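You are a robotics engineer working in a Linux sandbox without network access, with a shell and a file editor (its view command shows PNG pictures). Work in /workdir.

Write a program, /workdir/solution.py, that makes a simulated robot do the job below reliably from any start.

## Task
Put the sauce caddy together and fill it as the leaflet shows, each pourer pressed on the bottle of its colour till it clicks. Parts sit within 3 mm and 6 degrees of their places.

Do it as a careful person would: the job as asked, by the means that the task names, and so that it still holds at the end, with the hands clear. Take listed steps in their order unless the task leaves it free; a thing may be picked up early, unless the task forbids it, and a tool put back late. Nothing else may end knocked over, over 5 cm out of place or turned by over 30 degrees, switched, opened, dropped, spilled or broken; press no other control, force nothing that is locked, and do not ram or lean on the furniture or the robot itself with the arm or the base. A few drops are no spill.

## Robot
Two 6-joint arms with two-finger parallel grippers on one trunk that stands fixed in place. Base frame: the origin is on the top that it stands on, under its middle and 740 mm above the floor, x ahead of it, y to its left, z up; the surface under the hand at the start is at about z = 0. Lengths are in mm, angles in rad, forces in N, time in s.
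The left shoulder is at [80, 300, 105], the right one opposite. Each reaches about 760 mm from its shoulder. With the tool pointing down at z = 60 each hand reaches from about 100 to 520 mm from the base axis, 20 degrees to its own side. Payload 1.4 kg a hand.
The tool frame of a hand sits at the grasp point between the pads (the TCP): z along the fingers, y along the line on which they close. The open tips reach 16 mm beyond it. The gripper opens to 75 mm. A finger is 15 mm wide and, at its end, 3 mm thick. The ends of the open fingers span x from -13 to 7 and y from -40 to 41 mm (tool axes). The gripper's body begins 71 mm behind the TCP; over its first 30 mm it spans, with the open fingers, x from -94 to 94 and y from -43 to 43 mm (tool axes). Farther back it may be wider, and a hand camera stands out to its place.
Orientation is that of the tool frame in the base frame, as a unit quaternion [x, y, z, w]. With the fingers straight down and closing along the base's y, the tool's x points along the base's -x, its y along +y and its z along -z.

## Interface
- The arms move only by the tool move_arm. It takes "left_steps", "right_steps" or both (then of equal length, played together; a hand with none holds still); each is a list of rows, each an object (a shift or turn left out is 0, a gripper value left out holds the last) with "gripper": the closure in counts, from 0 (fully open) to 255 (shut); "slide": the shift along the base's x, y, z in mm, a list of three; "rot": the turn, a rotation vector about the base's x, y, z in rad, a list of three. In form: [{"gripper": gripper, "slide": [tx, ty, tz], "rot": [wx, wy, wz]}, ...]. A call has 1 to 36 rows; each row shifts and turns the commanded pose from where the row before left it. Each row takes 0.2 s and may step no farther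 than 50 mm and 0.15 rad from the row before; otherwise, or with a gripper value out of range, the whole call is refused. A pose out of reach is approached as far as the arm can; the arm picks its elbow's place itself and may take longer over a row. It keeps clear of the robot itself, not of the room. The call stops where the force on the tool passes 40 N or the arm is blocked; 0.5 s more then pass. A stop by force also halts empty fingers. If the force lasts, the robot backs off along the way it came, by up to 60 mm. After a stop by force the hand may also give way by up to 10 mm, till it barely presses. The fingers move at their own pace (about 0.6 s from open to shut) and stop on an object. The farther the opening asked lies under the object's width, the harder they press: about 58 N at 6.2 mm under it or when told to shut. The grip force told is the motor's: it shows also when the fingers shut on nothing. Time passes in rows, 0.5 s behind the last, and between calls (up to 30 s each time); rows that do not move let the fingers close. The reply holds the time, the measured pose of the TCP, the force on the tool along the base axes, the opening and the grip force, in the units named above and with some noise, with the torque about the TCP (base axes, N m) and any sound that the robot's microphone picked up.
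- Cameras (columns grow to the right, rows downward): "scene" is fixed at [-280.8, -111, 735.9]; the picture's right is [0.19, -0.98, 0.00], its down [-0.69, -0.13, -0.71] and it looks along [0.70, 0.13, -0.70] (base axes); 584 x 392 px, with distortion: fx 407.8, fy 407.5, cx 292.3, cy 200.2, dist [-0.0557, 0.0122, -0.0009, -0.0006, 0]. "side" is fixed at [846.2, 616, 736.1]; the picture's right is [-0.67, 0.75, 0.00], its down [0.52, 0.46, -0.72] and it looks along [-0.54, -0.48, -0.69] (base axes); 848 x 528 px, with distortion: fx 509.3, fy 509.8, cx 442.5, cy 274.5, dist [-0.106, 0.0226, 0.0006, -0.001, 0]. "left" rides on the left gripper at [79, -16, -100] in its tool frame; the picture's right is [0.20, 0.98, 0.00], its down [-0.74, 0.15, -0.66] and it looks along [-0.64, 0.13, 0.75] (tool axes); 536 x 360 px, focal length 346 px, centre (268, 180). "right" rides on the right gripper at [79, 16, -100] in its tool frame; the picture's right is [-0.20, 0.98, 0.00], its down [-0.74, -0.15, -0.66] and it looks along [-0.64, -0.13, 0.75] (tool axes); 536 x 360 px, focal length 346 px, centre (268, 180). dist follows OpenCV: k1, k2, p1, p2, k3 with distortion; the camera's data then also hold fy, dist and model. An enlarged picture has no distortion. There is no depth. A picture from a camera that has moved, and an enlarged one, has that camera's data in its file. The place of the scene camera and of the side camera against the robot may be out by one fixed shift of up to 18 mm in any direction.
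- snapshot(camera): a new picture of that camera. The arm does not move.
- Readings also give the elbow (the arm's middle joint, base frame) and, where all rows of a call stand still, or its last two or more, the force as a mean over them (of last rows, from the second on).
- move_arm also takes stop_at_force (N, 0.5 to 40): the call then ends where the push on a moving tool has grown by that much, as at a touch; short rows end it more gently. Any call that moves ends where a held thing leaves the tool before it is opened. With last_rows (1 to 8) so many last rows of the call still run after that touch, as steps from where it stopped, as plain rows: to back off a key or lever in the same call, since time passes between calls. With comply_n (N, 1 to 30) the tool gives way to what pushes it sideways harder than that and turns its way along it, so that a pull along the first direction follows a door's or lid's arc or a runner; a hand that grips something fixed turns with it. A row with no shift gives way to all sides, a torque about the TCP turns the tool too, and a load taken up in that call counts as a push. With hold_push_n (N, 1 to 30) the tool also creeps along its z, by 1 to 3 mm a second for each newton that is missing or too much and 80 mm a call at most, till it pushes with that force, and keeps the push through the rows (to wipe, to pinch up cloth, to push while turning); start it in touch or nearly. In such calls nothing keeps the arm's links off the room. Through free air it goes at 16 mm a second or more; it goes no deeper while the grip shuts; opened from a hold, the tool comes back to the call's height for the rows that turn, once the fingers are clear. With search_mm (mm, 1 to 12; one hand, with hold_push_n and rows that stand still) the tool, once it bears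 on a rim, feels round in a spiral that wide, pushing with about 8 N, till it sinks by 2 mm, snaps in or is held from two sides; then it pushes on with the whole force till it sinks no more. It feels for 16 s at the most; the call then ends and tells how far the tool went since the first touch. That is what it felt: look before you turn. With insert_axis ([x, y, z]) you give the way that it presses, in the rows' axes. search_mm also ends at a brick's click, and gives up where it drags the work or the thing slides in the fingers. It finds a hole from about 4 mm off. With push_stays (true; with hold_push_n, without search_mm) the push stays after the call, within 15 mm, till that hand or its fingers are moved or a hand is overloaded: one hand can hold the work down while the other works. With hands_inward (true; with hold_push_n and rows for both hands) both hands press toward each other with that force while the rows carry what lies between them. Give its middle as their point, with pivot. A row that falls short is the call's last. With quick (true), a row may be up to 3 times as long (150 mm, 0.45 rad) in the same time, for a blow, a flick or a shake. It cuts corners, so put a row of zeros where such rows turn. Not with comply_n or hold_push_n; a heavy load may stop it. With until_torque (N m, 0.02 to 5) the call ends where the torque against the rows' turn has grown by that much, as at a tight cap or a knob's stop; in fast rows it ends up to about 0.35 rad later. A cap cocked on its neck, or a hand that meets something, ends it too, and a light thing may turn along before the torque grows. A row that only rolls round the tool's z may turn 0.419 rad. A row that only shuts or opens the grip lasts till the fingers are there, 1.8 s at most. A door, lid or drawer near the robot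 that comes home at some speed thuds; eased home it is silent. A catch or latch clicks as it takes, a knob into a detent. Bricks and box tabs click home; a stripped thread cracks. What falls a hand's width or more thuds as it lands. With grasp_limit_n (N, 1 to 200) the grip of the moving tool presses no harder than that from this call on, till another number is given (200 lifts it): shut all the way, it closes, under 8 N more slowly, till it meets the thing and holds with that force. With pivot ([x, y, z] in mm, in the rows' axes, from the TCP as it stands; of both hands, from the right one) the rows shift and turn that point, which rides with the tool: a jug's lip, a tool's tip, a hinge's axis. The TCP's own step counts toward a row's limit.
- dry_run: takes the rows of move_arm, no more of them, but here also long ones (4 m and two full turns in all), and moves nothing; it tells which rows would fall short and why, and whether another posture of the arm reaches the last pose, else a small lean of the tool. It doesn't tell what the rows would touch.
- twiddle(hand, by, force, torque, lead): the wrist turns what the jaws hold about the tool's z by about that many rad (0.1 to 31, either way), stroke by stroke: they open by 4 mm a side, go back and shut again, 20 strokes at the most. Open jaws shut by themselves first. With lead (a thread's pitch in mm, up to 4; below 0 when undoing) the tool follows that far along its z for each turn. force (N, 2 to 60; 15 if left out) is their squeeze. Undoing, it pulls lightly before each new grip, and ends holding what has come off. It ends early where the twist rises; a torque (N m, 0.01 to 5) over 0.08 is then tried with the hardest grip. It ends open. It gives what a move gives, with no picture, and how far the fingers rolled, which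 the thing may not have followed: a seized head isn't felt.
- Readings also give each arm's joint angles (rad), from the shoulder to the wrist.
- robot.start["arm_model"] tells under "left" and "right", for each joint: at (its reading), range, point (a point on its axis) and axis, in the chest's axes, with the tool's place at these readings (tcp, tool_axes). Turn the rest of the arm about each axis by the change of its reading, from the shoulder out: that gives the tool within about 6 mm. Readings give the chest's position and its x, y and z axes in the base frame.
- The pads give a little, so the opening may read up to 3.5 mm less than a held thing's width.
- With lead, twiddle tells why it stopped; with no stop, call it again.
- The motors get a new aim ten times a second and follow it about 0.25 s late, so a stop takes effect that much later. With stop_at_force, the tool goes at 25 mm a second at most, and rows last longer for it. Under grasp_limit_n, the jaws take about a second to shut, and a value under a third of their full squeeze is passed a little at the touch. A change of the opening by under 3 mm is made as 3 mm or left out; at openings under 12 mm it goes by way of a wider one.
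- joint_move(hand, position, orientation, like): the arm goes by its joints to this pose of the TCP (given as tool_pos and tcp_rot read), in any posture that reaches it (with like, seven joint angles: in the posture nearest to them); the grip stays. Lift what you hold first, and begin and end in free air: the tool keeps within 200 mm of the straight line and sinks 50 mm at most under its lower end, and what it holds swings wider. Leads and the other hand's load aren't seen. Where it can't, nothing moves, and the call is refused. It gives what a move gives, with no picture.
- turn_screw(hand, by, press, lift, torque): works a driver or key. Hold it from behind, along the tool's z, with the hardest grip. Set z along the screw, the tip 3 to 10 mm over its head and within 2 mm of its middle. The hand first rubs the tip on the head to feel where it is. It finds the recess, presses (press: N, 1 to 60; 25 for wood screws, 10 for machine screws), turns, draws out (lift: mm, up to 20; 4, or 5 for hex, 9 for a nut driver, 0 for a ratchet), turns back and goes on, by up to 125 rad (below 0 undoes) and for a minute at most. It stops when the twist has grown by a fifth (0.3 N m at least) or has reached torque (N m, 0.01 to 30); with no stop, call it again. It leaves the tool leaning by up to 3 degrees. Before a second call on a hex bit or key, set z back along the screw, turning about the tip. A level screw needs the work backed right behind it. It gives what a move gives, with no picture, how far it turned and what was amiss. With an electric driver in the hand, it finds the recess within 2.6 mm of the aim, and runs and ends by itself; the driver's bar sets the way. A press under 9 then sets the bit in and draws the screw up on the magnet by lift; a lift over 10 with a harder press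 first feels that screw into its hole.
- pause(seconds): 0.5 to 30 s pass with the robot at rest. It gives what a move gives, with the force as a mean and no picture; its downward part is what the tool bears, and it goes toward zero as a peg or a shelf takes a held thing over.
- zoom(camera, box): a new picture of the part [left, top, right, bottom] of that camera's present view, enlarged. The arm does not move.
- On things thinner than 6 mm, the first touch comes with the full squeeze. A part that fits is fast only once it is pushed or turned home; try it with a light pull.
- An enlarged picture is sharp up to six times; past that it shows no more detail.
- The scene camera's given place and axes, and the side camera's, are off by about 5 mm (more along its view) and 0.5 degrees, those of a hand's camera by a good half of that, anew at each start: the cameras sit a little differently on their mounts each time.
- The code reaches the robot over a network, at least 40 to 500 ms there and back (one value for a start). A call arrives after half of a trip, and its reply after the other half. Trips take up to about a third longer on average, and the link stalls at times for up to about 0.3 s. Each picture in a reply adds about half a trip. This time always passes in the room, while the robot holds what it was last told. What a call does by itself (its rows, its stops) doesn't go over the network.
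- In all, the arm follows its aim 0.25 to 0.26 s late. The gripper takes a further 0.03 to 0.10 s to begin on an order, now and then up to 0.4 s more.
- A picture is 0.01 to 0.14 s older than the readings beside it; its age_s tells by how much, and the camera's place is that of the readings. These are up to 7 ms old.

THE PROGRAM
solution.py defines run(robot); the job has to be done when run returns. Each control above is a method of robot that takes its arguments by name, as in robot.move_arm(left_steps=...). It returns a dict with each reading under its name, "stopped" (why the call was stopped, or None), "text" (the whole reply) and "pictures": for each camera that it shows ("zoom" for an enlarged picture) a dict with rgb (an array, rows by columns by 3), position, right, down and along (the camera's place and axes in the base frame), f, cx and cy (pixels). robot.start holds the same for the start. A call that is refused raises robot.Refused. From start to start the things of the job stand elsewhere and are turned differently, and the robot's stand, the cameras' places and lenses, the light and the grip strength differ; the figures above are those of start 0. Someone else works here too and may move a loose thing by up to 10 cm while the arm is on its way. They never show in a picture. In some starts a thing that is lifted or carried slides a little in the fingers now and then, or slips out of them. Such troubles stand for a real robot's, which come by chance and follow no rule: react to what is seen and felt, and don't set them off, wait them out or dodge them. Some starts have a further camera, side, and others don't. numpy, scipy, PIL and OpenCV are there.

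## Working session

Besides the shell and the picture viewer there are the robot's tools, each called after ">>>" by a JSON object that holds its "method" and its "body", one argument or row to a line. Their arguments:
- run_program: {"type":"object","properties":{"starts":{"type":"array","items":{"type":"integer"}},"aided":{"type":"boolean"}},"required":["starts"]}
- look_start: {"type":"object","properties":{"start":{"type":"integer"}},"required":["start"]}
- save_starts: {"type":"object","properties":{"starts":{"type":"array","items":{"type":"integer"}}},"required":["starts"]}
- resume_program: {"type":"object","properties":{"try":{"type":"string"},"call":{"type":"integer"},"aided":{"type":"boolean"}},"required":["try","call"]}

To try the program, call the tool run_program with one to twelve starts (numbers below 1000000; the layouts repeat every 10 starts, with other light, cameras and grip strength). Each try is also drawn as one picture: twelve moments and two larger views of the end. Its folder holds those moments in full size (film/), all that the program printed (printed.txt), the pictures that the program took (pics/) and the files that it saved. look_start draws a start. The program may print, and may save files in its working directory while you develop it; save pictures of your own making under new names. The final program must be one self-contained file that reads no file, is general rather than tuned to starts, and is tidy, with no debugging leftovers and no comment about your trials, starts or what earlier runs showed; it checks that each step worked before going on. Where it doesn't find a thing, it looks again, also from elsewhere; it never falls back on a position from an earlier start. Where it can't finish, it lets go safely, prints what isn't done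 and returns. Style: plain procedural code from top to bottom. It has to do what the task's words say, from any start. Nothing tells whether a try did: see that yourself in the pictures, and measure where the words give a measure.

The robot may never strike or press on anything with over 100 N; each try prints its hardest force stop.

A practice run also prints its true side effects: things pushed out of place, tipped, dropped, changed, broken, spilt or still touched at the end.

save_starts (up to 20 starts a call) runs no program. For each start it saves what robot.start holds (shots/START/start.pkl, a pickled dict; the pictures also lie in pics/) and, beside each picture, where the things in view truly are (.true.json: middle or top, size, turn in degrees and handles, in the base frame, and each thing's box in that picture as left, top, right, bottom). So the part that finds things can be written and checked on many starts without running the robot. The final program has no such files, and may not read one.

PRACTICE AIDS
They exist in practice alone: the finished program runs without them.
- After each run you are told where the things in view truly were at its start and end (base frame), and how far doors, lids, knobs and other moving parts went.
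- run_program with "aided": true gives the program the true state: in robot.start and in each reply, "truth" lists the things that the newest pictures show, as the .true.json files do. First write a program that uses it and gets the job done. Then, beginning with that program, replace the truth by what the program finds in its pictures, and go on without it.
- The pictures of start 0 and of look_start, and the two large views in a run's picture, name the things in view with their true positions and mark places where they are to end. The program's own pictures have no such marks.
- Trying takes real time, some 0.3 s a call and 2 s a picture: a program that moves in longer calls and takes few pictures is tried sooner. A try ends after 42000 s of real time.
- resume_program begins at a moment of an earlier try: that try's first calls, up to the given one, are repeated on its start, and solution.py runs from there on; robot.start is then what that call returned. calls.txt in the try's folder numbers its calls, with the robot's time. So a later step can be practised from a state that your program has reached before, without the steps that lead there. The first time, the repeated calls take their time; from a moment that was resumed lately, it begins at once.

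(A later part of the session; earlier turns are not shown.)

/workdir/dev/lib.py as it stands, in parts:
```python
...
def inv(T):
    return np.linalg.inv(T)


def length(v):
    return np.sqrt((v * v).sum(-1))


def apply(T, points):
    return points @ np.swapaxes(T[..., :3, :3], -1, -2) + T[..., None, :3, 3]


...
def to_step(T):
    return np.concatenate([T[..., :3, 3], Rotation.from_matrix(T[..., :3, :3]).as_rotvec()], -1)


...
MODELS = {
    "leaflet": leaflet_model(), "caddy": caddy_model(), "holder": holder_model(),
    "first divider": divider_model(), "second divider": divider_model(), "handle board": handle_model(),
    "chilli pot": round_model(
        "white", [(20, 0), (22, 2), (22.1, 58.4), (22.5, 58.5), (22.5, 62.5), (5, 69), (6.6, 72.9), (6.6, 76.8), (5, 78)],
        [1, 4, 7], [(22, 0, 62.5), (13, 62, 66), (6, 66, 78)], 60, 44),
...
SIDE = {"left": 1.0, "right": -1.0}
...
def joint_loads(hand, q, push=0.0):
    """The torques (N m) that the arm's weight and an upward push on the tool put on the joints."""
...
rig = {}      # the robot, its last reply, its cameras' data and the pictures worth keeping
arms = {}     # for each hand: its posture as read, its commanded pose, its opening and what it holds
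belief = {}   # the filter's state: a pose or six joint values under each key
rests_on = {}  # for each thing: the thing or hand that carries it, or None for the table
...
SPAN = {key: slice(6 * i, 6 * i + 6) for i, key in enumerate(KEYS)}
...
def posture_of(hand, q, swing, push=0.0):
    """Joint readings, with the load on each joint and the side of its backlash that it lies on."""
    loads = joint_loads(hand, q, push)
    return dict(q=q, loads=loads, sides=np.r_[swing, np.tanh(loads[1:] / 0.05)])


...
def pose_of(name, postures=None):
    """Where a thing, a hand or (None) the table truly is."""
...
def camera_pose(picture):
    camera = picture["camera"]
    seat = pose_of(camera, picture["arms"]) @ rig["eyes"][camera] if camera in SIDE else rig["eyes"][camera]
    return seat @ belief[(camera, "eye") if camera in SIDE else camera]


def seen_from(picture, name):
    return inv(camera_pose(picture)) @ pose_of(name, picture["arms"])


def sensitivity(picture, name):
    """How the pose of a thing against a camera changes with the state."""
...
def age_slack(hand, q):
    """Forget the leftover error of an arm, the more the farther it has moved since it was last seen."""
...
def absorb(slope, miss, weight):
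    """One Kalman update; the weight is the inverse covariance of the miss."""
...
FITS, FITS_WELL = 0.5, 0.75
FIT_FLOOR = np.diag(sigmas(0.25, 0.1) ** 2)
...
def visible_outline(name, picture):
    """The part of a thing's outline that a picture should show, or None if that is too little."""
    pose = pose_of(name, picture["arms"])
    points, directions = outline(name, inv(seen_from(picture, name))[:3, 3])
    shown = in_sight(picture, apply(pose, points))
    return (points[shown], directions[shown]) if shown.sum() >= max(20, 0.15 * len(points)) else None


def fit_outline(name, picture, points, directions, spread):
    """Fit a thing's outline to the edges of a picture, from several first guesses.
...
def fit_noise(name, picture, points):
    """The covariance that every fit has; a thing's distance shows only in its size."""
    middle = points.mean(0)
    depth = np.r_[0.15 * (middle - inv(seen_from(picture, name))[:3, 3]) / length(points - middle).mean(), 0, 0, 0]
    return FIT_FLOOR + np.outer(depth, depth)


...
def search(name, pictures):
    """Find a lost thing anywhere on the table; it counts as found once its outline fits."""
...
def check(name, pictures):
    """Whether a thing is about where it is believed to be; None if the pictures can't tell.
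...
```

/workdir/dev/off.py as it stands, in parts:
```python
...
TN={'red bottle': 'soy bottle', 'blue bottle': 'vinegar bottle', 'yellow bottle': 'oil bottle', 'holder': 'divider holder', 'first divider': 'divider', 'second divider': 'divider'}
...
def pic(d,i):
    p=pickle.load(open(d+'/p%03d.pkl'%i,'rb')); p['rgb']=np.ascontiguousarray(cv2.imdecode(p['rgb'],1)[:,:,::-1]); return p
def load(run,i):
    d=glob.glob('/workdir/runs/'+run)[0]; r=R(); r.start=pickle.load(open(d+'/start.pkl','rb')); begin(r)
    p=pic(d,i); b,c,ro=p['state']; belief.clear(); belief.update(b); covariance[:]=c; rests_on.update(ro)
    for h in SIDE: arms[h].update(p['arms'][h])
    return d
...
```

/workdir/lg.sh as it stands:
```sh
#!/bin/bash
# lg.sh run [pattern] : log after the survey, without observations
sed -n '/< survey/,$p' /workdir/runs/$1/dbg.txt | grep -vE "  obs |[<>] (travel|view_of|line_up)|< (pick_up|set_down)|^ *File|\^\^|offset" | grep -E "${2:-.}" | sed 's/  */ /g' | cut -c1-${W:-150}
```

View /workdir/m.png

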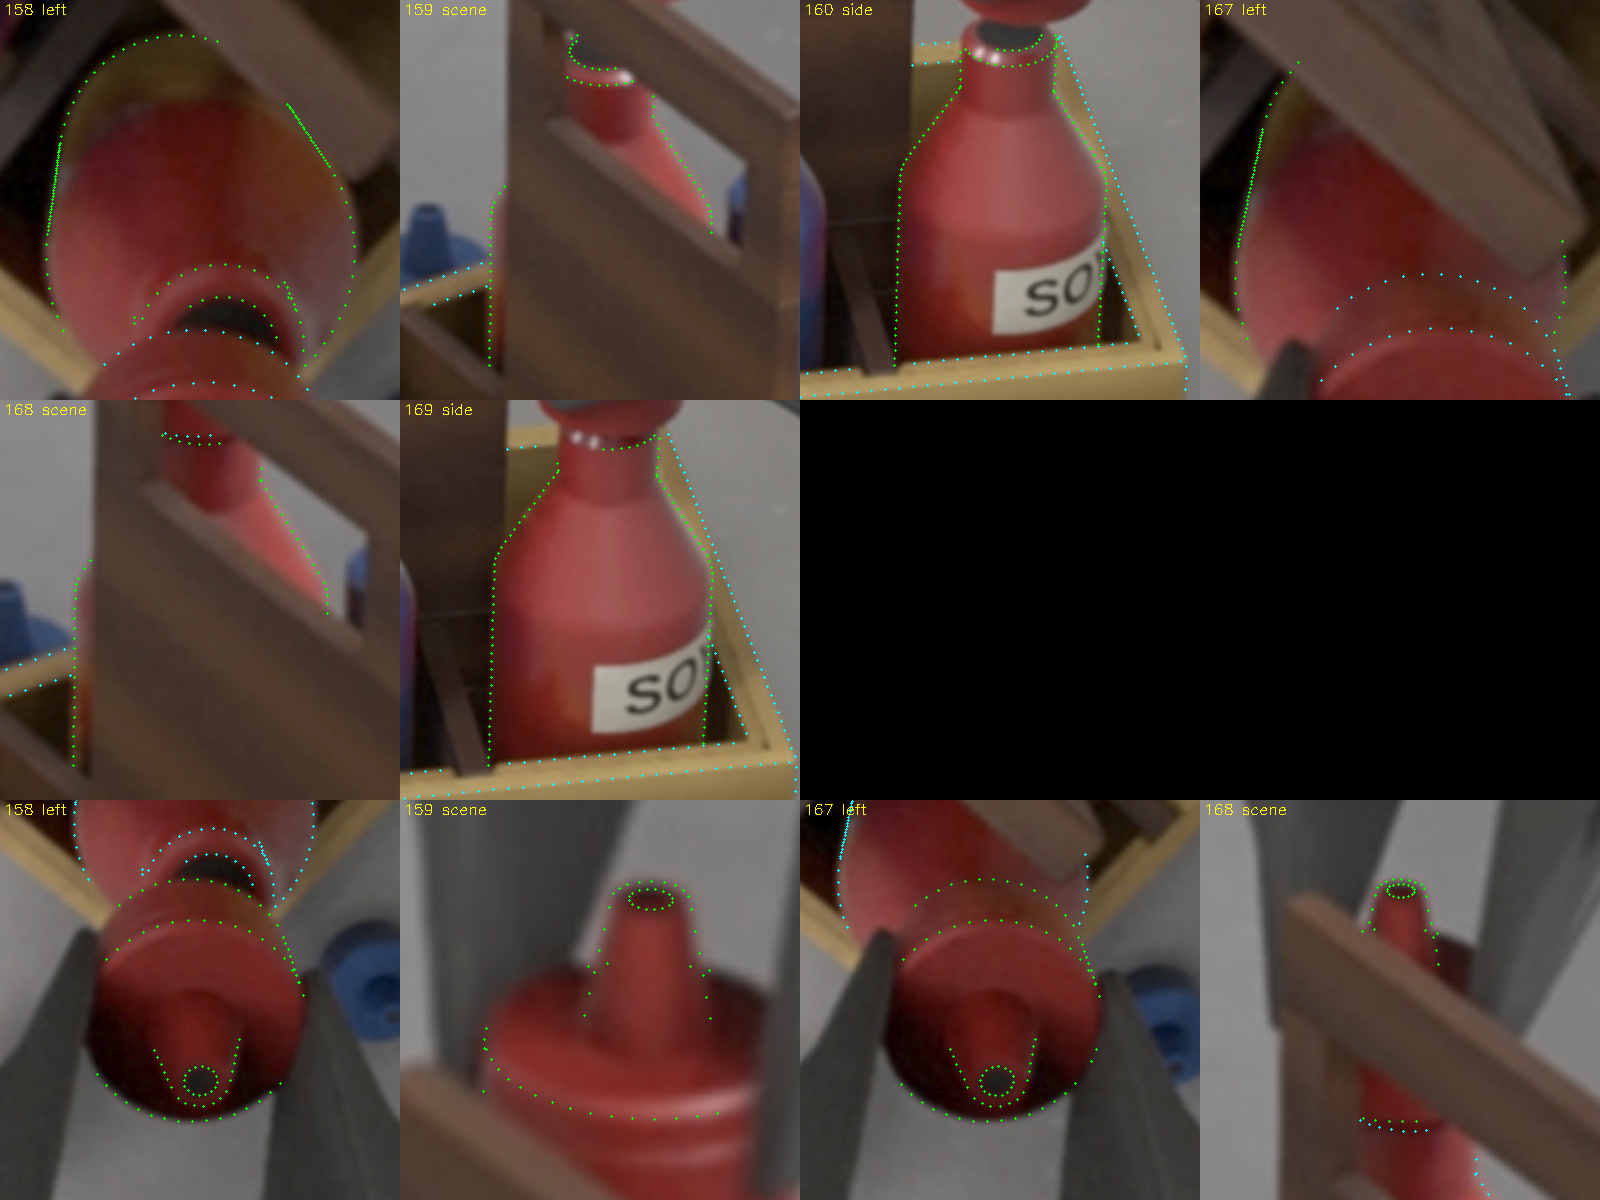

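```bash
cd /workdir && for s in 42 47 49 56 51 38; do echo == $s; ./lg.sh 017_start$s '(lined|lowered|seated|placed) .*(divider|board)|plan .*(divider|board)' | cut -c1-115; done
```

```text
== 42
 148 plan first divider left cost 0.5 tilt 10 [-22. 0. 33.]
 230 lined first divider bel [ 0.4 0.5 44.6] lean 0.2 true [ 0.7 0.2 44. ] tilt 0 0 F [ 0. 0.9 -0.1]
 232 lowered first divider bel [0.1 0.1 5.4] lean 0.2 true [-0.3 -0.8 5. ] tilt 0 0 F [-0.7 0.8 -0.4]
 234 seated first divider bel [-0. 0.1 0.5] lean 0.2 true [-0.3 -0.8 -0. ] tilt 0 0 F [ 0.2 -1.6 2.5]
 237 placed first divider bel [ 0.1 0. -0.2] lean 0.3 true [-0.3 -0.8 -0. ] tilt 0 0
 237 plan second divider left cost 0.6 tilt 10 [-22. 0. 33.]
 295 lined second divider bel [-0.2 0.5 44.3] lean 0.1 true [-0.7 -1.2 44. ] tilt 0 0 F [ 0.2 -0.7 -0.9]
 298 lowered second divider bel [ 0.3 -0.2 5. ] lean 0.1 true [ 0.3 -0.2 5. ] tilt 0 0 F [-0.4 0.4 0.5]
 300 seated second divider bel [-0.2 -0.2 0.1] lean 0.1 true [ 0.3 -0.2 0. ] tilt 0 0 F [ 0.6 -0.4 1. ]
 303 placed second divider bel [ 0.3 0.1 -0.1] lean 0.3 true [ 0.3 -0.2 0. ] tilt 0 0
 303 plan handle board left cost 0.8 tilt 20 [-37. 0. 95.]
 366 lined handle board bel [ 0.7 -0.7 43.7] lean 0.2 true [ 1. 0.9 43. ] tilt 0 0 F [0.3 1.7 0.6]
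 369 lowered handle board bel [0.1 0.6 5.5] lean 0.3 true [-0. 0.9 5. ] tilt 0 0 F [ 0.1 -0.8 0.2]
 371 seated handle board bel [-0.2 0.3 0.6] lean 0.1 true [-0. 0.9 0. ] tilt 0 0 F [0.2 0.6 0. ]
 374 placed handle board bel [-0.1 0.3 0. ] lean 0.1 true [-0. 0.9 0. ] tilt 0 0
== 47
 170 plan first divider left cost 1.8 tilt 40 [-22. 0. 33.]
 204 lined first divider bel [-0.2 0.1 43.9] lean 0.3 true [-1.3 -1.4 44. ] tilt 0 0 F [ 0. -0.1 -1.4]
 207 lowered first divider bel [-0.4 -1.8 6.5] lean 0.6 true [-0.3 -0.4 8. ] tilt 1 0 F [0.2 0.5 1.1]
 208 seated first divider bel [-0.3 -0.7 1.7] lean 0.6 true [-0.3 -0.4 3. ] tilt 1 0 F [-0.1 -0.8 0.4]
 211 placed first divider bel [-0.1 0.3 0.1] lean 0.1 true [-0.3 0.7 0. ] tilt 0 0
 211 plan second divider left cost 2.0 tilt 30 [-42. 0. 35.]
 256 lined second divider bel [-0.4 0.4 43.4] lean 0.4 true [-1.7 -1.7 43. ] tilt 1 0 F [ 1.9 -0.9 -0.2]
 258 lowered second divider bel [-0.9 0.4 26.9] lean 0.7 true [-0.7 0.3 30. ] tilt 7 0 F [-2.3 2.3 0.5]
 274 lined second divider bel [-0.1 0.6 44.2] lean 0.3 true [-0.7 -0.5 45. ] tilt 0 0 F [-1.1 1.2 -0.1]
 276 lowered second divider bel [-1.5 -0.4 38.6] lean 0.3 true [-0.7 -0.5 39. ] tilt 1 0 F [-0.7 -0.3 -1.9]
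 295 lined second divider bel [-0.3 -1.2 44.5] lean 0.2 true [ 0.3 -2.3 45. ] tilt 0 0 F [ 1.7 -1.3 0.7]
 297 lowered second divider bel [-1. -1.3 39. ] lean 0.5 true [-0.7 -1.3 40. ] tilt 1 0 F [-2.8 2.5 -1. ]
 318 lined second divider bel [ 0.3 0.4 44.6] lean 0.5 true [ 0.3 -0.1 45. ] tilt 1 0 F [-0.2 1.4 -0.8]
 321 lowered second divider bel [0.7 0.7 6.1] lean 0.2 true [ 0.3 -0.1 7. ] tilt 0 0 F [-0.4 -0.3 0.9]
 322 seated second divider bel [ 0. 0.3 -0.4] lean 0.4 true [-0.7 -0.1 1. ] tilt 1 0 F [ 0.7 -1. 1.8]
 325 placed second divider bel [-0. 0.1 0.2] lean 0.2 true [-0.7 -0.1 -0. ] tilt 0 0
 325 plan handle board left cost 1.6 tilt 35 [-37. 0. 65.]
 360 lined handle board bel [-0. 0.2 44.5] lean 0.3 true [-0.1 -0.1 44. ] tilt 0 0 F [-0.6 0.3 -0.5]
 363 lowered handle board bel [0.5 0.1 5.7] lean 0.4 true [-0.1 -0.1 6. ] tilt 0 0 F [ 0.8 -1.7 0.7]
 364 seated handle board bel [0.5 0.1 0.4] lean 0.2 true [-0.1 -0.1 1. ] tilt 0 0 F [ 0. -0.5 0. ]
 367 placed handle board bel [ 0.1 -0.3 0.3] lean 0.2 true [-0.1 -0.1 0. ] tilt 0 0
== 49
 202 plan first divider right cost 1.2 tilt 30 [-22. 0. 33.]
 258 lined first divider bel [ 2.3 -1.8 43.8] lean 0.4 true [ 2.2 -2.1 43. ] tilt 0 0 F [-2.7 -3.1 -1.9]
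 259 lowered first divider bel [ 0.7 -1.4 41.1] lean 0.2 true [ 1.2 -2.1 40. ] tilt 1 0 F [-1.1 -1.7 -0.7]
 293 lined first divider bel [ 1. -0.8 43.6] lean 0.0 true [ 0.2 -1.1 42. ] tilt 0 0 F [ 0.5 1.3 -0.5]
 296 lowered first divider bel [0.5 0.9 4.9] lean 0.4 true [ 0.2 -0.1 4. ] tilt 1 0 F [ 0.6 -0.9 1.4]
 297 seated first divider bel [0.8 0.6 1.5] lean 0.5 true [ 0.2 -0.1 -0. ] tilt 1 0 F [0.9 0.8 1.1]
 300 placed first divider bel [-0. -0.5 -0.1] lean 0.1 true [ 0.2 -0.1 -0. ] tilt 0 0
 300 plan second divider right cost 0.9 tilt 20 [-22. 0. 33.]
 358 lined second divider bel [ 0.1 -0.6 44.6] lean 0.1 true [-0.2 -0.9 43. ] tilt 0 0 F [ 2.2 2.8 -1.3]
 360 lowered second divider bel [ 0.2 -1.4 41.7] lean 0.2 true [-0.2 -1.9 41. ] tilt 0 0 F [-3. -1.9 -0.8]
 393 lined second divider bel [-0.3 -0.5 43.6] lean 0.1 true [ 0.8 -1.9 42. ] tilt 0 0 F [1.9 1.9 0.2]
 394 lowered second divider bel [-0.3 -0.8 41.7] lean 0.2 true [-0.2 -1.9 40. ] tilt 0 0 F [1. 1.2 1.2]
 424 lined second divider bel [ 0.2 -0.5 44.4] lean 0.1 true [ 0.8 -1.9 44. ] tilt 0 0 F [-3.8 -3.6 -1. ]
 425 lowered second divider bel [-0.6 -0.9 40.9] lean 0.1 true [-0.2 -1.9 40. ] tilt 0 0 F [-1.1 0.3 0.3]
 454 lined second divider bel [ 1.1 0.7 44.5] lean 0.1 true [ 0.8 0.1 43. ] tilt 0 0 F [-0.8 -0.9 -1.3]
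 457 lowered second divider bel [-0. 0.4 4.8] lean 0.1 true [-0.2 -0.9 4. ] tilt 0 0 F [-1.4 -1.8 -0.8]
 458 seated second divider bel [-0.2 0.3 2.1] lean 0.2 true [-0.2 0.1 1. ] tilt 0 0 F [-2.4 -2.1 -0.5]
 461 placed second divider bel [ 0.1 -0.4 0.2] lean 0.1 true [-0.2 0. 0. ] tilt 0 0
 461 plan handle board right cost 1.0 tilt 25 [-37. 0. 95.]
 515 lined handle board bel [-0.1 0.4 45.9] lean 0.3 true [ 0. 0.9 45. ] tilt 0 0 F [-2. -3.3 -3.2]
 517 lowered handle board bel [ 0.7 -0.3 4.1] lean 0.5 true [0. 0.9 2. ] tilt 0 0 F [2.4 3. 0.4]
 519 seated handle board bel [0.3 0.7 1.1] lean 0.3 true [0. 0.9 0. ] tilt 0 0 F [-1.1 0. 0.2]
 522 placed handle board bel [0.4 0.1 0.2] lean 0.2 true [0. 0.9 0. ] tilt 0 0
== 56
 175 plan first divider left cost 0.4 tilt 10 [-22. 0. 33.]
 202 lined first divider bel [ 0.1 -0.2 43.6] lean 0.2 true [-0.1 -0.7 43. ] tilt 0 0 F [0.8 0.3 0.4]
 205 lowered first divider bel [ 0.3 -0.2 5. ] lean 0.1 true [-0.1 0.3 4. ] tilt 0 0 F [-0.1 0.1 1.1]
 207 seated first divider bel [0.2 0.4 0.5] lean 0.2 true [-0.1 0.3 -0. ] tilt 0 0 F [-1. 0.2 0. ]
 210 placed first divider bel [-0.2 -0.1 -0.1] lean 0.1 true [-0.1 0.3 -0. ] tilt 0 0
 210 plan second divider left cost 0.4 tilt 10 [-22. 0. 33.]
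 233 lined second divider bel [ 0. -0.1 43.5] lean 0.1 true [ 0. -0.3 43. ] tilt 0 0 F [ 2.5 -0.1 -0.3]
 236 lowered second divider bel [-0.4 0.6 4.4] lean 0.1 true [-1. -0.3 4. ] tilt 0 0 F [0.5 0.2 1.1]
 238 seated second divider bel [-0.4 0.5 0.1] lean 0.2 true [ 0. -0.3 0. ] tilt 0 0 F [ 1.1 -0.2 0. ]
 241 placed second divider bel [-0.3 0. -0.3] lean 0.1 true [ 0. -0.3 0. ] tilt 0 0
 241 plan handle board left cost 0.9 tilt 20 [-37. 0. 95.]
 284 lined handle board bel [ 0.4 -0.5 44.1] lean 0.3 true [ 1. -1. 43.] tilt 0 0 F [-0.3 -0.6 -0.9]
 285 lowered handle board bel [-0. -0.7 38.4] lean 0.4 true [ 0. -0. 38.] tilt 1 0 F [-1.5 0.4 -1.4]
 299 lined handle board bel [ 0.2 -0.3 44. ] lean 0.2 true [ 0. -0. 43.] tilt 0 0 F [-0.4 0.1 -1.1]
 301 lowered handle board bel [-0.6 0.6 4.1] lean 0.3 true [-1. -0. 3.] tilt 0 0 F [2.1 0. 0.1]
 303 seated handle board bel [-0.8 -0.1 1. ] lean 0.1 true [-1. -1. 0.] tilt 0 0 F [-1.9 -0.3 -1.2]
 306 placed handle board bel [-0. -0.2 0.2] lean 0.0 true [-1. -1. 0.] tilt 0 0
== 51
 212 plan first divider right cost 2.6 tilt 40 [-22. 0. 33.]
 256 lined first divider bel [-0.1 0.3 43.8] lean 0.2 true [-0. 2. 43.] tilt 0 0 F [-1.7 -0.4 -1. ]
 258 lowered first divider bel [-0.6 1. 6. ] lean 0.6 true [-0. 1. 6.] tilt 2 0 F [-0.2 -0.1 1.4]
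 260 seated first divider bel [-0.6 0.8 1.7] lean 0.5 true [-0. 1. 2.] tilt 2 0 F [0.4 0.7 0.9]
 262 placed first divider bel [-0.1 0.1 -0.1] lean 0.1 true [ 0. 0.9 -0. ] tilt 0 0
 262 plan second divider right cost 2.1 tilt 35 [-22. 0. 33.]
 306 lined second divider bel [-0.7 0. 44.1] lean 0.2 true [-1. 0.1 43. ] tilt 0 0 F [5.1 0. 0.7]
 309 lowered second divider bel [-0. -0.9 5.9] lean 0.3 true [-1. 0.1 6. ] tilt 0 0 F [0.2 0. 0.9]
 310 seated second divider bel [-0.1 0. 0.8] lean 0.2 true [-1. 0.1 1. ] tilt 0 0 F [1. 0. 1.5]
 313 placed second divider bel [-0.1 0.1 -0.1] lean 0.1 true [-1. 0.1 0. ] tilt 0 0
 313 plan handle board right cost 1.4 tilt 30 [-37. 0. 65.]
 358 lined handle board bel [-0.9 0.5 44.6] lean 0.2 true [ 8.9 6.9 43. ] tilt 0 0 F [-0.1 -0.5 -0.8]
 360 lowered handle board bel [ 7.6 5.8 38. ] lean 2.7 true [17.9 10.9 37. ] tilt 3 0 F [-0.1 -1. -1.9]
 392 lined handle board bel [-1. 0.3 43.7] lean 0.3 true [-2.1 1.9 43. ] tilt 0 0 F [-0.1 0.9 0.7]
 395 lowered handle board bel [2.8 2.3 8.2] lean 1.0 true [-1.1 -1.1 8. ] tilt 1 0 F [ 2.7 1.1 -0.7]
 422 lined handle board bel [-0.6 -0.5 44.1] lean 0.2 true [-0.1 -0.1 44. ] tilt 0 0 F [ 0.3 0.8 -0.2]
 424 lowered handle board bel [0. 0.8 4.9] lean 0.1 true [ 0.9 -0.1 5. ] tilt 0 0 F [ 0.4 -0.6 0.4]
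 425 seated handle board bel [-0.2 0.5 -0. ] lean 0.1 true [-0.1 -0.1 0. ] tilt 0 0 F [ 0.5 -0.9 2.2]
 428 placed handle board bel [0.3 0.1 0.3] lean 0.1 true [-0.1 0.9 0. ] tilt 0 0
== 38
 140 plan first divider left cost 0.8 tilt 20 [-22. 0. 33.]
 215 lined first divider bel [ 0.1 -0.3 44.2] lean 0.3 true [ 0.6 0.8 44. ] tilt 0 0 F [-0.1 -1.4 0.5]
 217 lowered first divider bel [-0.3 1.1 37.6] lean 0.2 true [ 0.6 0.8 38. ] tilt 1 0 F [-0.8 -0.7 -1. ]
 248 lined first divider bel [ 0.2 -0. 43.9] lean 0.4 true [ 0.6 0.7 44. ] tilt 1 0 F [-1. 0. 0.5]
 251 lowered first divider bel [-0.3 0.3 3.5] lean 0.3 true [0.6 0.7 4. ] tilt 1 0 F [0.6 0. 0.2]
 252 seated first divider bel [-0.6 0.8 0.3] lean 0.3 true [0.6 0.7 1. ] tilt 1 0 F [ 1.3 -0.6 1.7]
 256 placed first divider bel [-0.3 -0.2 -0. ] lean 0.2 true [ 0.6 0.7 -0. ] tilt 0 0
 256 plan second divider left cost 1.3 tilt 30 [-22. 0. 33.]
 304 lined second divider bel [ 0.1 -0.7 43.5] lean 0.1 true [ 0.4 0.3 43. ] tilt 0 0 F [-0.2 1.1 -1. ]
 306 lowered second divider bel [ 0.2 -0.3 5. ] lean 0.1 true [0.4 0.3 5. ] tilt 0 0 F [ 0.2 -0.3 -0.6]
 308 seated second divider bel [ 0.3 -0.1 -0.2] lean 0.2 true [0.4 0.3 0. ] tilt 0 0 F [0.9 0.2 4.7]
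 312 placed second divider bel [ 0.3 0.4 -0. ] lean 0.4 true [0.4 0.2 0. ] tilt 0 0
 312 plan handle board left cost 2.1 tilt 40 [-37. 0. 65.]
 371 lined handle board bel [-0.3 0.1 43.9] lean 0.2 true [-0.1 -0.2 44. ] tilt 0 0 F [0.8 0.2 0. ]
 373 lowered handle board bel [-0.5 -0.6 4.1] lean 0.4 true [-0.1 -0.2 4. ] tilt 0 0 F [0.5 0.3 1. ]
 375 seated handle board bel [ 0. -0.1 0.3] lean 0.3 true [-0.1 0.8 0. ] tilt 0 0 F [-0.2 0.5 4.1]
 378 placed handle board bel [ 0.6 -0.2 0.2] lean 0.1 true [-0.1 -0.2 0. ] tilt 0 0
```

```bash
cd /workdir && ./lg.sh 017_start51 | awk '$1>=654 && $1<=716' | cut -c1-135; echo; ./lg.sh 017_start49 | awk '$1>=914 && $1<=945' | cut -c1-135
```

```text
 654 lowered blue pourer bel [-0.4 0.9 4.2] lean 0.2 true [ 0. -0.1 3.5] tilt 1 0 F [-0.7 0.2 0.4] bot [ 0.2 0.1 -0.1]
 654 < lead_in None cpu 1.5
 654 > press_on blue pourer blue bottle
 656 press 1 blue pourer bel [ 2.5 -3.1 4.7] lean 1.6 true [ 1. -1.1 1.5] tilt 2 2 F [-0.2 0.2 4.5] bot [-0.8 1.1 -0.1]
 658 press 3 blue pourer bel [ 2.7 -4.4 5.6] lean 1.6 true [ 1. -1.1 1.5] tilt 2 2 F [0.1 0.2 7.3] bot [-0.8 1.1 -0.1]
 660 press 5 blue pourer bel [ 2.7 -3.6 4.7] lean 1.1 true [ 1. -1.1 1.5] tilt 1 1 F [-2.7 3. 7.2] bot [-0.8 1.1 -0.1]
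 661 press 7 blue pourer bel [ 1.7 -3.8 5.4] lean 1.1 true [ 0. -0.1 0.5] tilt 1 0 F [-0.8 1. 9.8] bot [-0.8 1.1 -0.1]
 663 press 9 blue pourer bel [ 2.3 -4.4 5.5] lean 1.5 true [ 0. -0.1 0.5] tilt 1 0 F [-1.6 1.7 11.9] bot [-0.8 1.1 -0.1]
 664 press 11 blue pourer bel [ 2. -4.6 5.1] lean 1.1 true [ 0. -0.1 0.5] tilt 0 0 F [-2.5 2.3 11.8] bot [-0.8 1.1 -0.1]
 666 press 13 blue pourer bel [ 2.4 -5. 5.8] lean 1.4 true [ 0. -0.1 1.5] tilt 1 0 F [-0.8 1.2 13.2] bot [-0.8 1.1 0.9]
 667 press 15 blue pourer bel [ 3.3 -4.9 5.6] lean 1.2 true [ 1. -1.1 1.5] tilt 0 0 F [-1.3 1.3 13.7] bot [-0.8 1.1 0.9]
 669 press 17 blue pourer bel [ 3.5 -5.1 5.8] lean 1.3 true [ 1. -0.1 1.5] tilt 0 0 F [-1. 0.6 14.6] bot [-0.8 2.1 0.9]
 670 press 19 blue pourer bel [ 3.5 -4.8 5.5] lean 0.7 true [ 0. -0.1 1.5] tilt 0 0 F [-2.5 2. 14.6] bot [-1.8 2.1 0.9]
 672 press 21 blue pourer bel [ 3.5 -5. 5.9] lean 1.2 true [ 0. -0.1 1.5] tilt 0 0 F [-1.2 0.3 16.2] bot [-0.8 2.1 0.9]
 674 press 23 blue pourer bel [ 3.7 -5.9 5.9] lean 1.5 true [ 0. -0.1 1.5] tilt 1 0 F [-2.4 2.7 17.9] bot [-0.8 2.1 0.9]
 675 press 25 blue pourer bel [ 4. -5.7 6. ] lean 1.4 true [ 0. -0.1 1.5] tilt 1 0 F [-1.4 0.1 18.6] bot [-0.8 2.1 0.9]
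 677 press 27 blue pourer bel [ 4.1 -6.2 6.2] lean 1.5 true [ 1. -0.1 1.5] tilt 0 0 F [-2.5 1.6 19.7] bot [-0.8 2.1 0.9]
 678 press 29 blue pourer bel [ 2.9 -4.9 4. ] lean 1.2 true [ 1. -0.1 1.5] tilt 1 0 F [-0.8 -0.5 19.1] bot [-0.8 2.1 0.9]
 680 KEY heard snap
 680 press 31 blue pourer bel [ 2.4 -5.1 3.3] lean 0.9 true [ 0. -0.1 0.5] tilt 0 0 F [-0.6 -0.3 19.9] bot [-0.8 2.1 0.9]
 682 press 27 blue pourer bel [ 1.6 -2.7 2.6] lean 0.6 true [0. 0.9 0.5] tilt 0 0 F [ 0. -0.8 12.6] bot [-0.8 2.1 0.9]
 684 press 23 blue pourer bel [-1.3 3.1 2.8] lean 1.9 true [-1. 1.9 0.5] tilt 3 3 F [ 2.1 -3.2 9.6] bot [ 0.2 -0.9 -0.1]
 685 press 19 blue pourer bel [-3.4 6.1 3.3] lean 2.0 true [-3. 2.9 -0.5] tilt 5 5 F [ 1.9 -2.8 8.3] bot [ 1.2 -2.9 -1.1]
 687 press 15 blue pourer bel [-4.5 8.5 3.4] lean 2.3 true [-3. 4.9 0.5] tilt 6 6 F [ 1.5 -1.7 5.9] bot [ 2.2 -3.9 -1.1]
 689 press 12 blue pourer bel [-4.9 10.2 3.2] lean 1.9 true [-3. 5.9 0.5] tilt 7 7 F [-0.1 0. 4.4] bot [ 3.2 -4.9 -1.1]
 691 press 10 blue pourer bel [-5.3 8.5 4.8] lean 1.3 true [-3. 5.9 0.5] tilt 7 7 F [ 1.3 -1.1 7.2] bot [ 3.2 -4.9 -1.1]
 693 press 6 blue pourer bel [-5.6 10. 3.1] lean 1.5 true [-3. 6.9 -0.5] tilt 7 7 F [-0.9 1. 3.4] bot [ 3.2 -4.9 -2.1]
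 694 press 5 blue pourer bel [-4.8 8.4 4.2] lean 0.5 true [-3. 5.9 0.5] tilt 7 7 F [ 0.3 -0.7 5.3] bot [ 2.2 -4.9 -1.1]
 694 < press_on True cpu 0.2
 694 > set_down blue bottle caddy
 696 JUMP blue bottle [ 6.6 -10.8 -2.2] on left at [358.0, -73.0, 60.0] tilt 6
 697 JUMP blue bottle [-2.9 4.1 1.1] on left at [357.0, -73.0, 61.0] tilt 7
 703 seated blue bottle bel [-5.1 7.5 1.3] lean 1.2 true [-3.1 4.9 1.1] tilt 6 0 F [ 1.7 -0.9 3.5]
 704 JUMP blue bottle [ 4.9 -5.7 0.3] on caddy at [361.0, -79.0, 58.0] tilt 0
 704 JUMP blue pourer [ 8.8 -12.5 -0.7] on blue bottle at [361.0, -79.0, 112.0] tilt 0
 706 placed blue bottle bel [0.5 0.1 0.6] lean 0.1 true [ 0.9 -0.1 0. ] tilt 0 0
 706 plan yellow pourer right cost 0.9 tilt 20 [ 0. 0. 19.]
 706 > pick_up yellow pourer right
 712 JUMP blue bottle [-6.4 7.9 -0.6] on caddy at [361.0, -79.0, 58.0] tilt 0
 712 JUMP blue pourer [-6.4 8. -0.7] on blue bottle at [361.0, -79.0, 112.0] tilt 0

 914 lowered blue pourer bel [-0.3 0.4 4. ] lean 0.2 true [-1. -1.1 4.5] tilt 1 0 F [ 1.5 -0.3 0.1] bot [ 0.2 -0.9 -0. ]
 914 < lead_in None cpu 2.3
 914 > press_on blue pourer blue bottle
 916 press 1 blue pourer bel [-0. 0.1 0.8] lean 0.2 true [ 0. -1.1 1.5] tilt 1 0 F [-0.2 0.1 0.5] bot [ 0.2 -0.9 -0. ]
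 917 JUMP blue pourer [-0.5 3.8 -3.4] on left at [330.0, 91.0, 113.0] tilt 0
 917 press 3 blue pourer bel [ 0.5 -3.7 3.2] lean 1.5 true [ 0. -0.1 0.5] tilt 0 0 F [1.8 0.1 6.8] bot [ 0.2 0.1 -0. ]
 919 press 5 blue pourer bel [ 0.7 -4.3 2.9] lean 1.7 true [ 0. -0.1 1.5] tilt 0 0 F [-0.8 2.9 9.3] bot [0.2 0.1 1. ]
 921 press 7 blue pourer bel [ 1.3 -6.1 5. ] lean 2.4 true [-1. -1.1 1.5] tilt 1 0 F [ 1.6 2.2 15.8] bot [0.2 0.1 1. ]
 923 press 9 blue pourer bel [ 1.5 -7. 5.9] lean 2.8 true [ 0. -1.1 1.5] tilt 1 0 F [-0. 2.6 20.6] bot [0.2 0.1 1. ]
 925 KEY heard snap
 925 press 11 blue pourer bel [ 1.3 -7.3 5.1] lean 2.1 true [ 0. -0.1 0.5] tilt 0 0 F [-0.1 2. 22.4] bot [0.2 1.1 1. ]
 927 JUMP blue pourer [ 0.6 -4.2 3.2] on left at [330.0, 90.0, 112.0] tilt 0
 927 press 7 blue pourer bel [ 0.7 -3.1 1.8] lean 0.3 true [ 0. -0.1 0.5] tilt 0 0 F [-0.3 -0.4 10.6] bot [0.2 1.1 1. ]
 929 JUMP blue bottle [-1. 5. 1.] on caddy at [329.0, 95.0, 58.0] tilt 1
 929 JUMP blue pourer [ 0.1 -4. 3.6] on left at [329.0, 94.0, 113.0] tilt 1
 929 press 3 blue pourer bel [-0.4 4.9 -0.7] lean 3.0 true [ 0. -1.1 0.5] tilt 1 1 F [ 0.7 -0.9 1.4] bot [ 1.2 -3.9 -0. ]
 929 < press_on True cpu 0.1
 929 > set_down blue bottle caddy
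 931 JUMP blue bottle [ 0.3 -8. 0.3] on left at [331.0, 97.0, 63.0] tilt 1
 940 seated blue bottle bel [0.3 4.2 0.5] lean 0.8 true [-0.1 3.7 0.1] tilt 1 0 F [ 2.6 -2.2 3.2]
 943 placed blue bottle bel [-0.1 4.9 0.1] lean 0.1 true [-1.1 4.7 0.1] tilt 0 0
 943 plan blue bottle left cost 4.1 tilt 50 [ 0. 0. 64.]
 943 > pick_up blue bottle left
```

```bash
cd /workdir/dev && cat > t33.py <<'E'
from off import *
import sys
for s in sys.argv[1:]:
    run='017_start'+s; d=glob.glob('/workdir/runs/'+run)[0]; L=open(d+'/dbg.txt').read().split('\n'); last=None
    num=lambda t:np.array([float(x) for x in t.split()])
    for l in L:
        m=re.search(r' obs (\d+) ',l)
        if m: last=int(m.group(1))
        m=re.search(r'> press_on (\w+ pourer)',l)
        if m:
            name=m.group(1); load(run,last); hand=rests_on[name]; q=arms[hand]['q']; k=0
            print(s,name,hand,'sag',np.degrees(belief[hand,'sag']),'+-',np.degrees(np.sqrt(np.diag(covariance)[SPAN[hand,'sag']])),'bl',np.degrees(belief[hand,'backlash']),'loads',joint_loads(hand,q),joint_loads(hand,q,20))
        m=re.search(r'press (\S+) .* bel \[(.*?)\] lean (\S+) true \[(.*?)\] tilt (\d+) (\d+) F \[(.*?)\]',l)
        if m:
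            k+=1
            b,t,F=num(m.group(2)),num(m.group(4)),num(m.group(7)); P=[]
            for push in (0,F[2]*(F[2]>1.5)):
                arms[hand].update(posture_of(hand,q,arms[hand]['sides'][0],push)); P.append(pose_of(name)[:3,3])
            if k in (1,2,3,5,8,12): print('    d',m.group(1),'F %.0f'%F[2],'with',(b-t).round(1),'without',(b-t-(P[1]-P[0])).round(1),'tilt',m.group(5))
E
python3 t33.py 51 49 38 | cut -c1-200
```

```text
51 red pourer right sag [ 0.    0.04  0.07  0.31  1.81 -0.  ] +- [0.   0.01 0.07 0.11 0.4  1.41] bl [-0.06  0.   -0.    0.03 -0.05 -0.  ] loads [ 0.    6.15  5.37  0.24 -0.12 -0.  ] [ 0.    0.25 -0.04
    d 1 F 6 with [0.6 0.3 0.1] without [-0.1  0.1 -0.8] tilt 0
    d 3 F 11 with [1.9 0.1 0.4] without [ 0.7 -0.3 -1.2] tilt 0
    d 5 F 15 with [1.1 1.  0.1] without [-0.6  0.3 -2.2] tilt 0
    d 3 F 7 with [1.9 0.3 0.8] without [ 1.1  0.1 -0.2] tilt 0
51 blue pourer left sag [0.   0.02 0.12 0.56 1.94 0.01] +- [0.   0.02 0.12 0.21 0.56 1.41] bl [-0.06  0.   -0.   -0.08  0.09  0.  ] loads [0.   8.96 6.19 1.05 0.04 0.  ] [ 0.   -0.5  -1.56 -1.66 -0.17
    d 1 F 4 with [ 1.5 -2.   3.2] without [0.5 0.1 0.7] tilt 2
    d 3 F 7 with [ 1.7 -3.3  4.1] without [ 0.1 -0.   0.1] tilt 2
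    d 5 F 7 with [ 1.7 -2.5  3.2] without [ 0.1  0.8 -0.8] tilt 1
    d 9 F 12 with [ 2.3 -4.3  5. ] without [ 0.   0.5 -1.3] tilt 1
    d 15 F 14 with [ 2.3 -3.8  4.1] without [-0.4  1.8 -3.2] tilt 0
    d 23 F 18 with [ 3.7 -5.8  4.4] without [-0.1  1.5 -5.2] tilt 1
51 yellow pourer right sag [ 0.    0.04  0.08  0.32  1.8  -0.  ] +- [0.   0.01 0.07 0.11 0.39 1.41] bl [-0.05  0.   -0.    0.03 -0.06 -0.  ] loads [ 0.    9.69  5.51  0.46  0.07 -0.  ] [ 0.    1.41 -0
    d 1 F 7 with [ 0.4 -0.6  1.2] without [-0.2 -1.3 -0.3] tilt 0
    d 3 F 8 with [-0.1  0.3  1.8] without [-0.8 -0.5 -0. ] tilt 1
    d 5 F 15 with [1.  0.  1.5] without [-0.5 -1.6 -1.9] tilt 0
    d 9 F 18 with [2.3 1.4 1.4] without [ 0.5 -0.6 -2.7] tilt 0
49 red pourer left sag [ 0.    0.02  0.19  0.24  0.99 -0.  ] +- [0.   0.01 0.16 0.18 0.58 1.41] bl [-0.    0.17 -0.   -0.04  0.17 -0.  ] loads [ 0.    5.11  5.72  0.59 -0.01  0.  ] [ 0.   -0.61 -0.38 
    d 1 F 7 with [ 1.5 -1.1  1.9] without [-0.   0.3 -0.4] tilt 0
    d 3 F 16 with [ 3.4 -3.4  3.8] without [ 0.1 -0.3 -1.5] tilt 1
    d 5 F 22 with [ 5.6 -3.5  5.3] without [ 1.   0.9 -3.9] tilt 0
    d -3 F -1 with [-3.   5.5  0.8] without [-3.   5.5  0.8] tilt 2
49 blue pourer left sag [ 0.    0.02  0.18  0.27  1.05 -0.  ] +- [0.   0.01 0.15 0.17 0.57 1.41] bl [-0.    0.17 -0.    0.06  0.18 -0.  ] loads [ 0.    6.49  5.23  0.09  0.08 -0.  ] [ 0.    0.2  -0.28
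    d 1 F 0 with [-0.   1.2 -0.7] without [-0.   1.2 -0.7] tilt 1
    d 3 F 7 with [ 0.5 -3.6  2.7] without [-0.2 -0.3 -0.3] tilt 0
    d 5 F 9 with [ 0.7 -4.2  1.4] without [-0.4 -0.1 -2.5] tilt 0
    d 9 F 21 with [ 1.5 -5.9  4.4] without [-0.7  1.6 -4.5] tilt 1
    d 3 F 1 with [-0.4  6.  -1.2] without [-0.4  6.  -1.2] tilt 1
49 yellow pourer left sag [ 0.    0.02  0.16  0.27  1.2  -0.  ] +- [0.   0.01 0.12 0.14 0.53 1.41] bl [-0.01  0.17 -0.    0.08  0.15 -0.  ] loads [ 0.    7.7   5.24  0.11  0.08 -0.  ] [ 0.    0.54 -0.
    d 1 F 3 with [ 1.3 -1.4  1.5] without [ 1.   0.6 -0.1] tilt 0
    d 3 F 4 with [ 0.8 -2.1  0.2] without [ 0.2  0.3 -1.9] tilt 0
    d 5 F 8 with [ 1.1 -3.4  1.2] without [-0.1  0.2 -2.2] tilt 0
    d 9 F 14 with [ 1.5 -4.6  2.2] without [-0.3  0.9 -3.5] tilt 0
    d 5 F -1 with [ 0.   4.7 -1.3] without [ 0.   4.7 -1.3] tilt 2
38 red pourer left sag [0.   0.02 0.   0.5  1.59 0.01] +- [0.   0.01 0.09 0.12 0.44 1.41] bl [-0.05  0.28 -0.    0.05  0.01  0.01] loads [ 0.    3.14  5.28  0.16 -0.06  0.  ] [ 0.   -0.44  0.38  0.3  
    d 1 F 11 with [ 0.1  0.2 -1.3] without [ 0.1  0.7 -1.5] tilt 1
    d 3 F 13 with [ 0.   0.4 -1.5] without [-0.   1.  -1.7] tilt 0
    d -1 F -3 with [-0.3  1.2  0.4] without [-0.3  1.2  0.4] tilt 0
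38 blue pourer left sag [0.   0.02 0.01 0.49 1.65 0.01] +- [0.   0.01 0.08 0.12 0.43 1.41] bl [-0.05  0.27 -0.    0.05  0.    0.01] loads [ 0.    4.3   5.32  0.19 -0.14  0.  ] [ 0.   -0.33  0.06 -0.03
    d 1 F 8 with [-1.1  1.7 -0.7] without [-1.3  1.  -1. ] tilt 0
    d 3 F 13 with [-0.8  2.6 -1. ] without [-1.1  1.5 -1.5] tilt 0
    d 5 F 16 with [ 0.9  3.4 -1.3] without [ 0.4  2.  -2. ] tilt 0
    d -0 F -2 with [ 0.8 -0.1  0.4] without [ 0.8 -0.1  0.4] tilt 1
38 yellow pourer left sag [0.   0.02 0.01 0.51 1.75 0.01] +- [0.   0.01 0.08 0.12 0.43 1.41] bl [-0.05  0.27 -0.    0.05 -0.    0.01] loads [0.   6.65 5.34 0.21 0.   0.  ] [ 0.    1.    0.5   0.42  0.
    d 1 F 5 with [0.  0.2 0.3] without [0.1 0.2 0.1] tilt 1
    d 3 F 11 with [ 0.   0.3 -0.1] without [ 0.1  0.2 -0.5] tilt 0
    d 5 F 16 with [-0.2  0.4 -0.3] without [ 0.   0.3 -1. ] tilt 0
    d 3 F 11 with [0.5 1.6 0.9] without [0.7 1.5 0.4] tilt 0
```

```bash
cd /workdir/dev && cat > t34.py <<'E'
# replay the looks before a pourer's first landing
from off import *
import sys
cases=[]
for d in sorted(glob.glob('/workdir/runs/017_start*')):
    L=open(d+'/dbg.txt').read().split('\n'); ids=None
    for l in L:
        m=re.search(r'> lead_in (\w+ pourer) (\w+ bottle)',l)
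        if m: ids=[]; name,bot=m.groups()
        m=re.search(r' obs (\d+) ',l)
        if m and ids is not None: ids.append(int(m.group(1)))
        m=re.search(r'lined .* bel \[(.*?)\] lean (\S+) true \[(.*?)\]',l)
        if m and ids:
            cases.append((d,name,bot,min(ids),max(ids))); ids=None
def tpos(p,n):
    return np.array(next(t['centre'] for t in p['truth'] if t['name']==TN.get(n,n)),float)
def go(tag,pre=None):
    E=[]
    for d,name,bot,a,b in cases:
        load(d.split('/')[-1],a); P=[pic(d,i) for i in range(a,b+1)]; hand=rests_on[name]; rig['clicked']=P[0]['clicked']; arms[hand]['seen at']=P[0]['arms'][hand]['seen at']
        if pre: pre(name,hand)
        groups=[]
        for p in P:
            if p['camera']==hand: groups.append([])
            groups[-1].append(p)
        for g in groups:
            for h in SIDE: arms[h].update({k:v for k,v in g[0]['arms'][h].items() if k!='seen at'})
            for n in ('caddy',bot,name): check(n,g)
        p=groups[-1][0]
        e=(apply(pose_of(name),np.array([[0,0,15.]]))[0]-apply(pose_of(bot),np.array([[0,0,52.]]))[0])-(tpos(p,name)-tpos(p,bot))
        cam=camera_pose(p)[:3,3]-pose_of(name)[:3,3]; u=cam[:2]/length(cam[:2])
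        E.append([e[:2]@u,e[:2]@(-u[1],u[0]),e[2]])
    E=np.array(E); print(tag,'mean',E.mean(0),'sd',E.std(0),'lateral rms %.2f max %.2f'%(np.sqrt((E[:,:2]**2).sum(1).mean()),length(E[:,:2]).max())); return E
if __name__=='__main__':
    print(go('base').T)
    def noise(k):
        def observe(name, picture):
            lines = picture and visible_outline(name, picture)
            if not lines: return None
            if picture["camera"] in SIDE: age_slack(picture["camera"], picture["arms"][picture["camera"]]["q"])
            slope = sensitivity(picture, name)
            spread = slope @ covariance @ slope.T + fit_noise(name, picture, lines[0])
            pose, information, support = fit_outline(name, picture, *lines, spread)
            if 'profile' in MODELS[name]: spread=spread+k*k*(fit_noise(name, picture, lines[0])-FIT_FLOOR)
            miss = to_step(inv(seen_from(picture, name)) @ pose)
            weight = information @ np.linalg.inv(np.eye(6) + spread @ information)
            if miss @ weight @ miss > 30: return min(support, FITS - 0.15)
            if support > FITS: absorb(slope, miss, weight)
            return support
        lib.observe=observe
    for k in (3,10): noise(k); print(go('depth x%d'%k).T)
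E
time python3 t34.py
```

```text
base mean [-0.38 -0.16  0.78] sd [0.72 0.42 0.62] lateral rms 0.93 max 1.68
[[-1.68 -0.91  0.17 -1.4  -0.5  -0.62 -0.71 -0.28 -0.3  -0.64 -0.57 -1.28 -0.78  0.47  0.73  1.22 -0.56  0.37  0.  ]
 [-0.02 -0.4   0.26  0.58 -0.03 -0.49  0.2  -1.06  0.01 -0.09 -0.82  0.6  -0.01 -0.02 -0.53 -0.25  0.   -0.54 -0.38]
 [-0.52  0.11  0.88  1.36  1.15  2.1   0.3   0.97  1.02  0.43  1.25 -0.08  0.13  0.27  0.95  1.5   1.34  0.69  0.92]]
depth x3 mean [-0.51 -0.13  0.7 ] sd [0.66 0.41 0.68] lateral rms 0.94 max 1.82
[[-1.82 -1.33  0.05 -1.5  -0.25 -0.42 -0.89 -0.26 -0.27 -0.67 -0.14 -1.44 -1.04  0.17 -0.14  0.61 -0.51  0.5  -0.41]
 [-0.04 -0.38  0.2   0.63  0.18 -0.18  0.2  -1.08  0.01 -0.08 -0.8   0.55 -0.06  0.02 -0.45 -0.25 -0.01 -0.56 -0.38]
 [-0.51 -0.15  0.81  1.27  1.12  2.11  0.21  1.02  1.    0.34  1.65 -0.33 -0.19  0.2   1.06  0.99  1.33  0.78  0.7 ]]
depth x10 mean [-0.57 -0.13  0.68] sd [0.63 0.42 0.71] lateral rms 0.96 max 1.85
[[-1.85 -1.44  0.02 -1.53 -0.23 -0.53 -0.95 -0.26 -0.28 -0.63 -0.07 -1.47 -1.13  0.09 -0.31  0.14 -0.52  0.51 -0.46]
 [-0.03 -0.38  0.16  0.62  0.34 -0.24  0.19 -1.08  0.02 -0.08 -0.79  0.54 -0.07  0.01 -0.45 -0.28 -0.02 -0.56 -0.42]
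 [-0.51 -0.24  0.82  1.28  1.14  2.12  0.17  1.04  0.97  0.38  1.73 -0.37 -0.32  0.15  1.17  0.66  1.31  0.8   0.65]]
real	0m46.368s
user	1m28.288s
sys	0m0.271s
```

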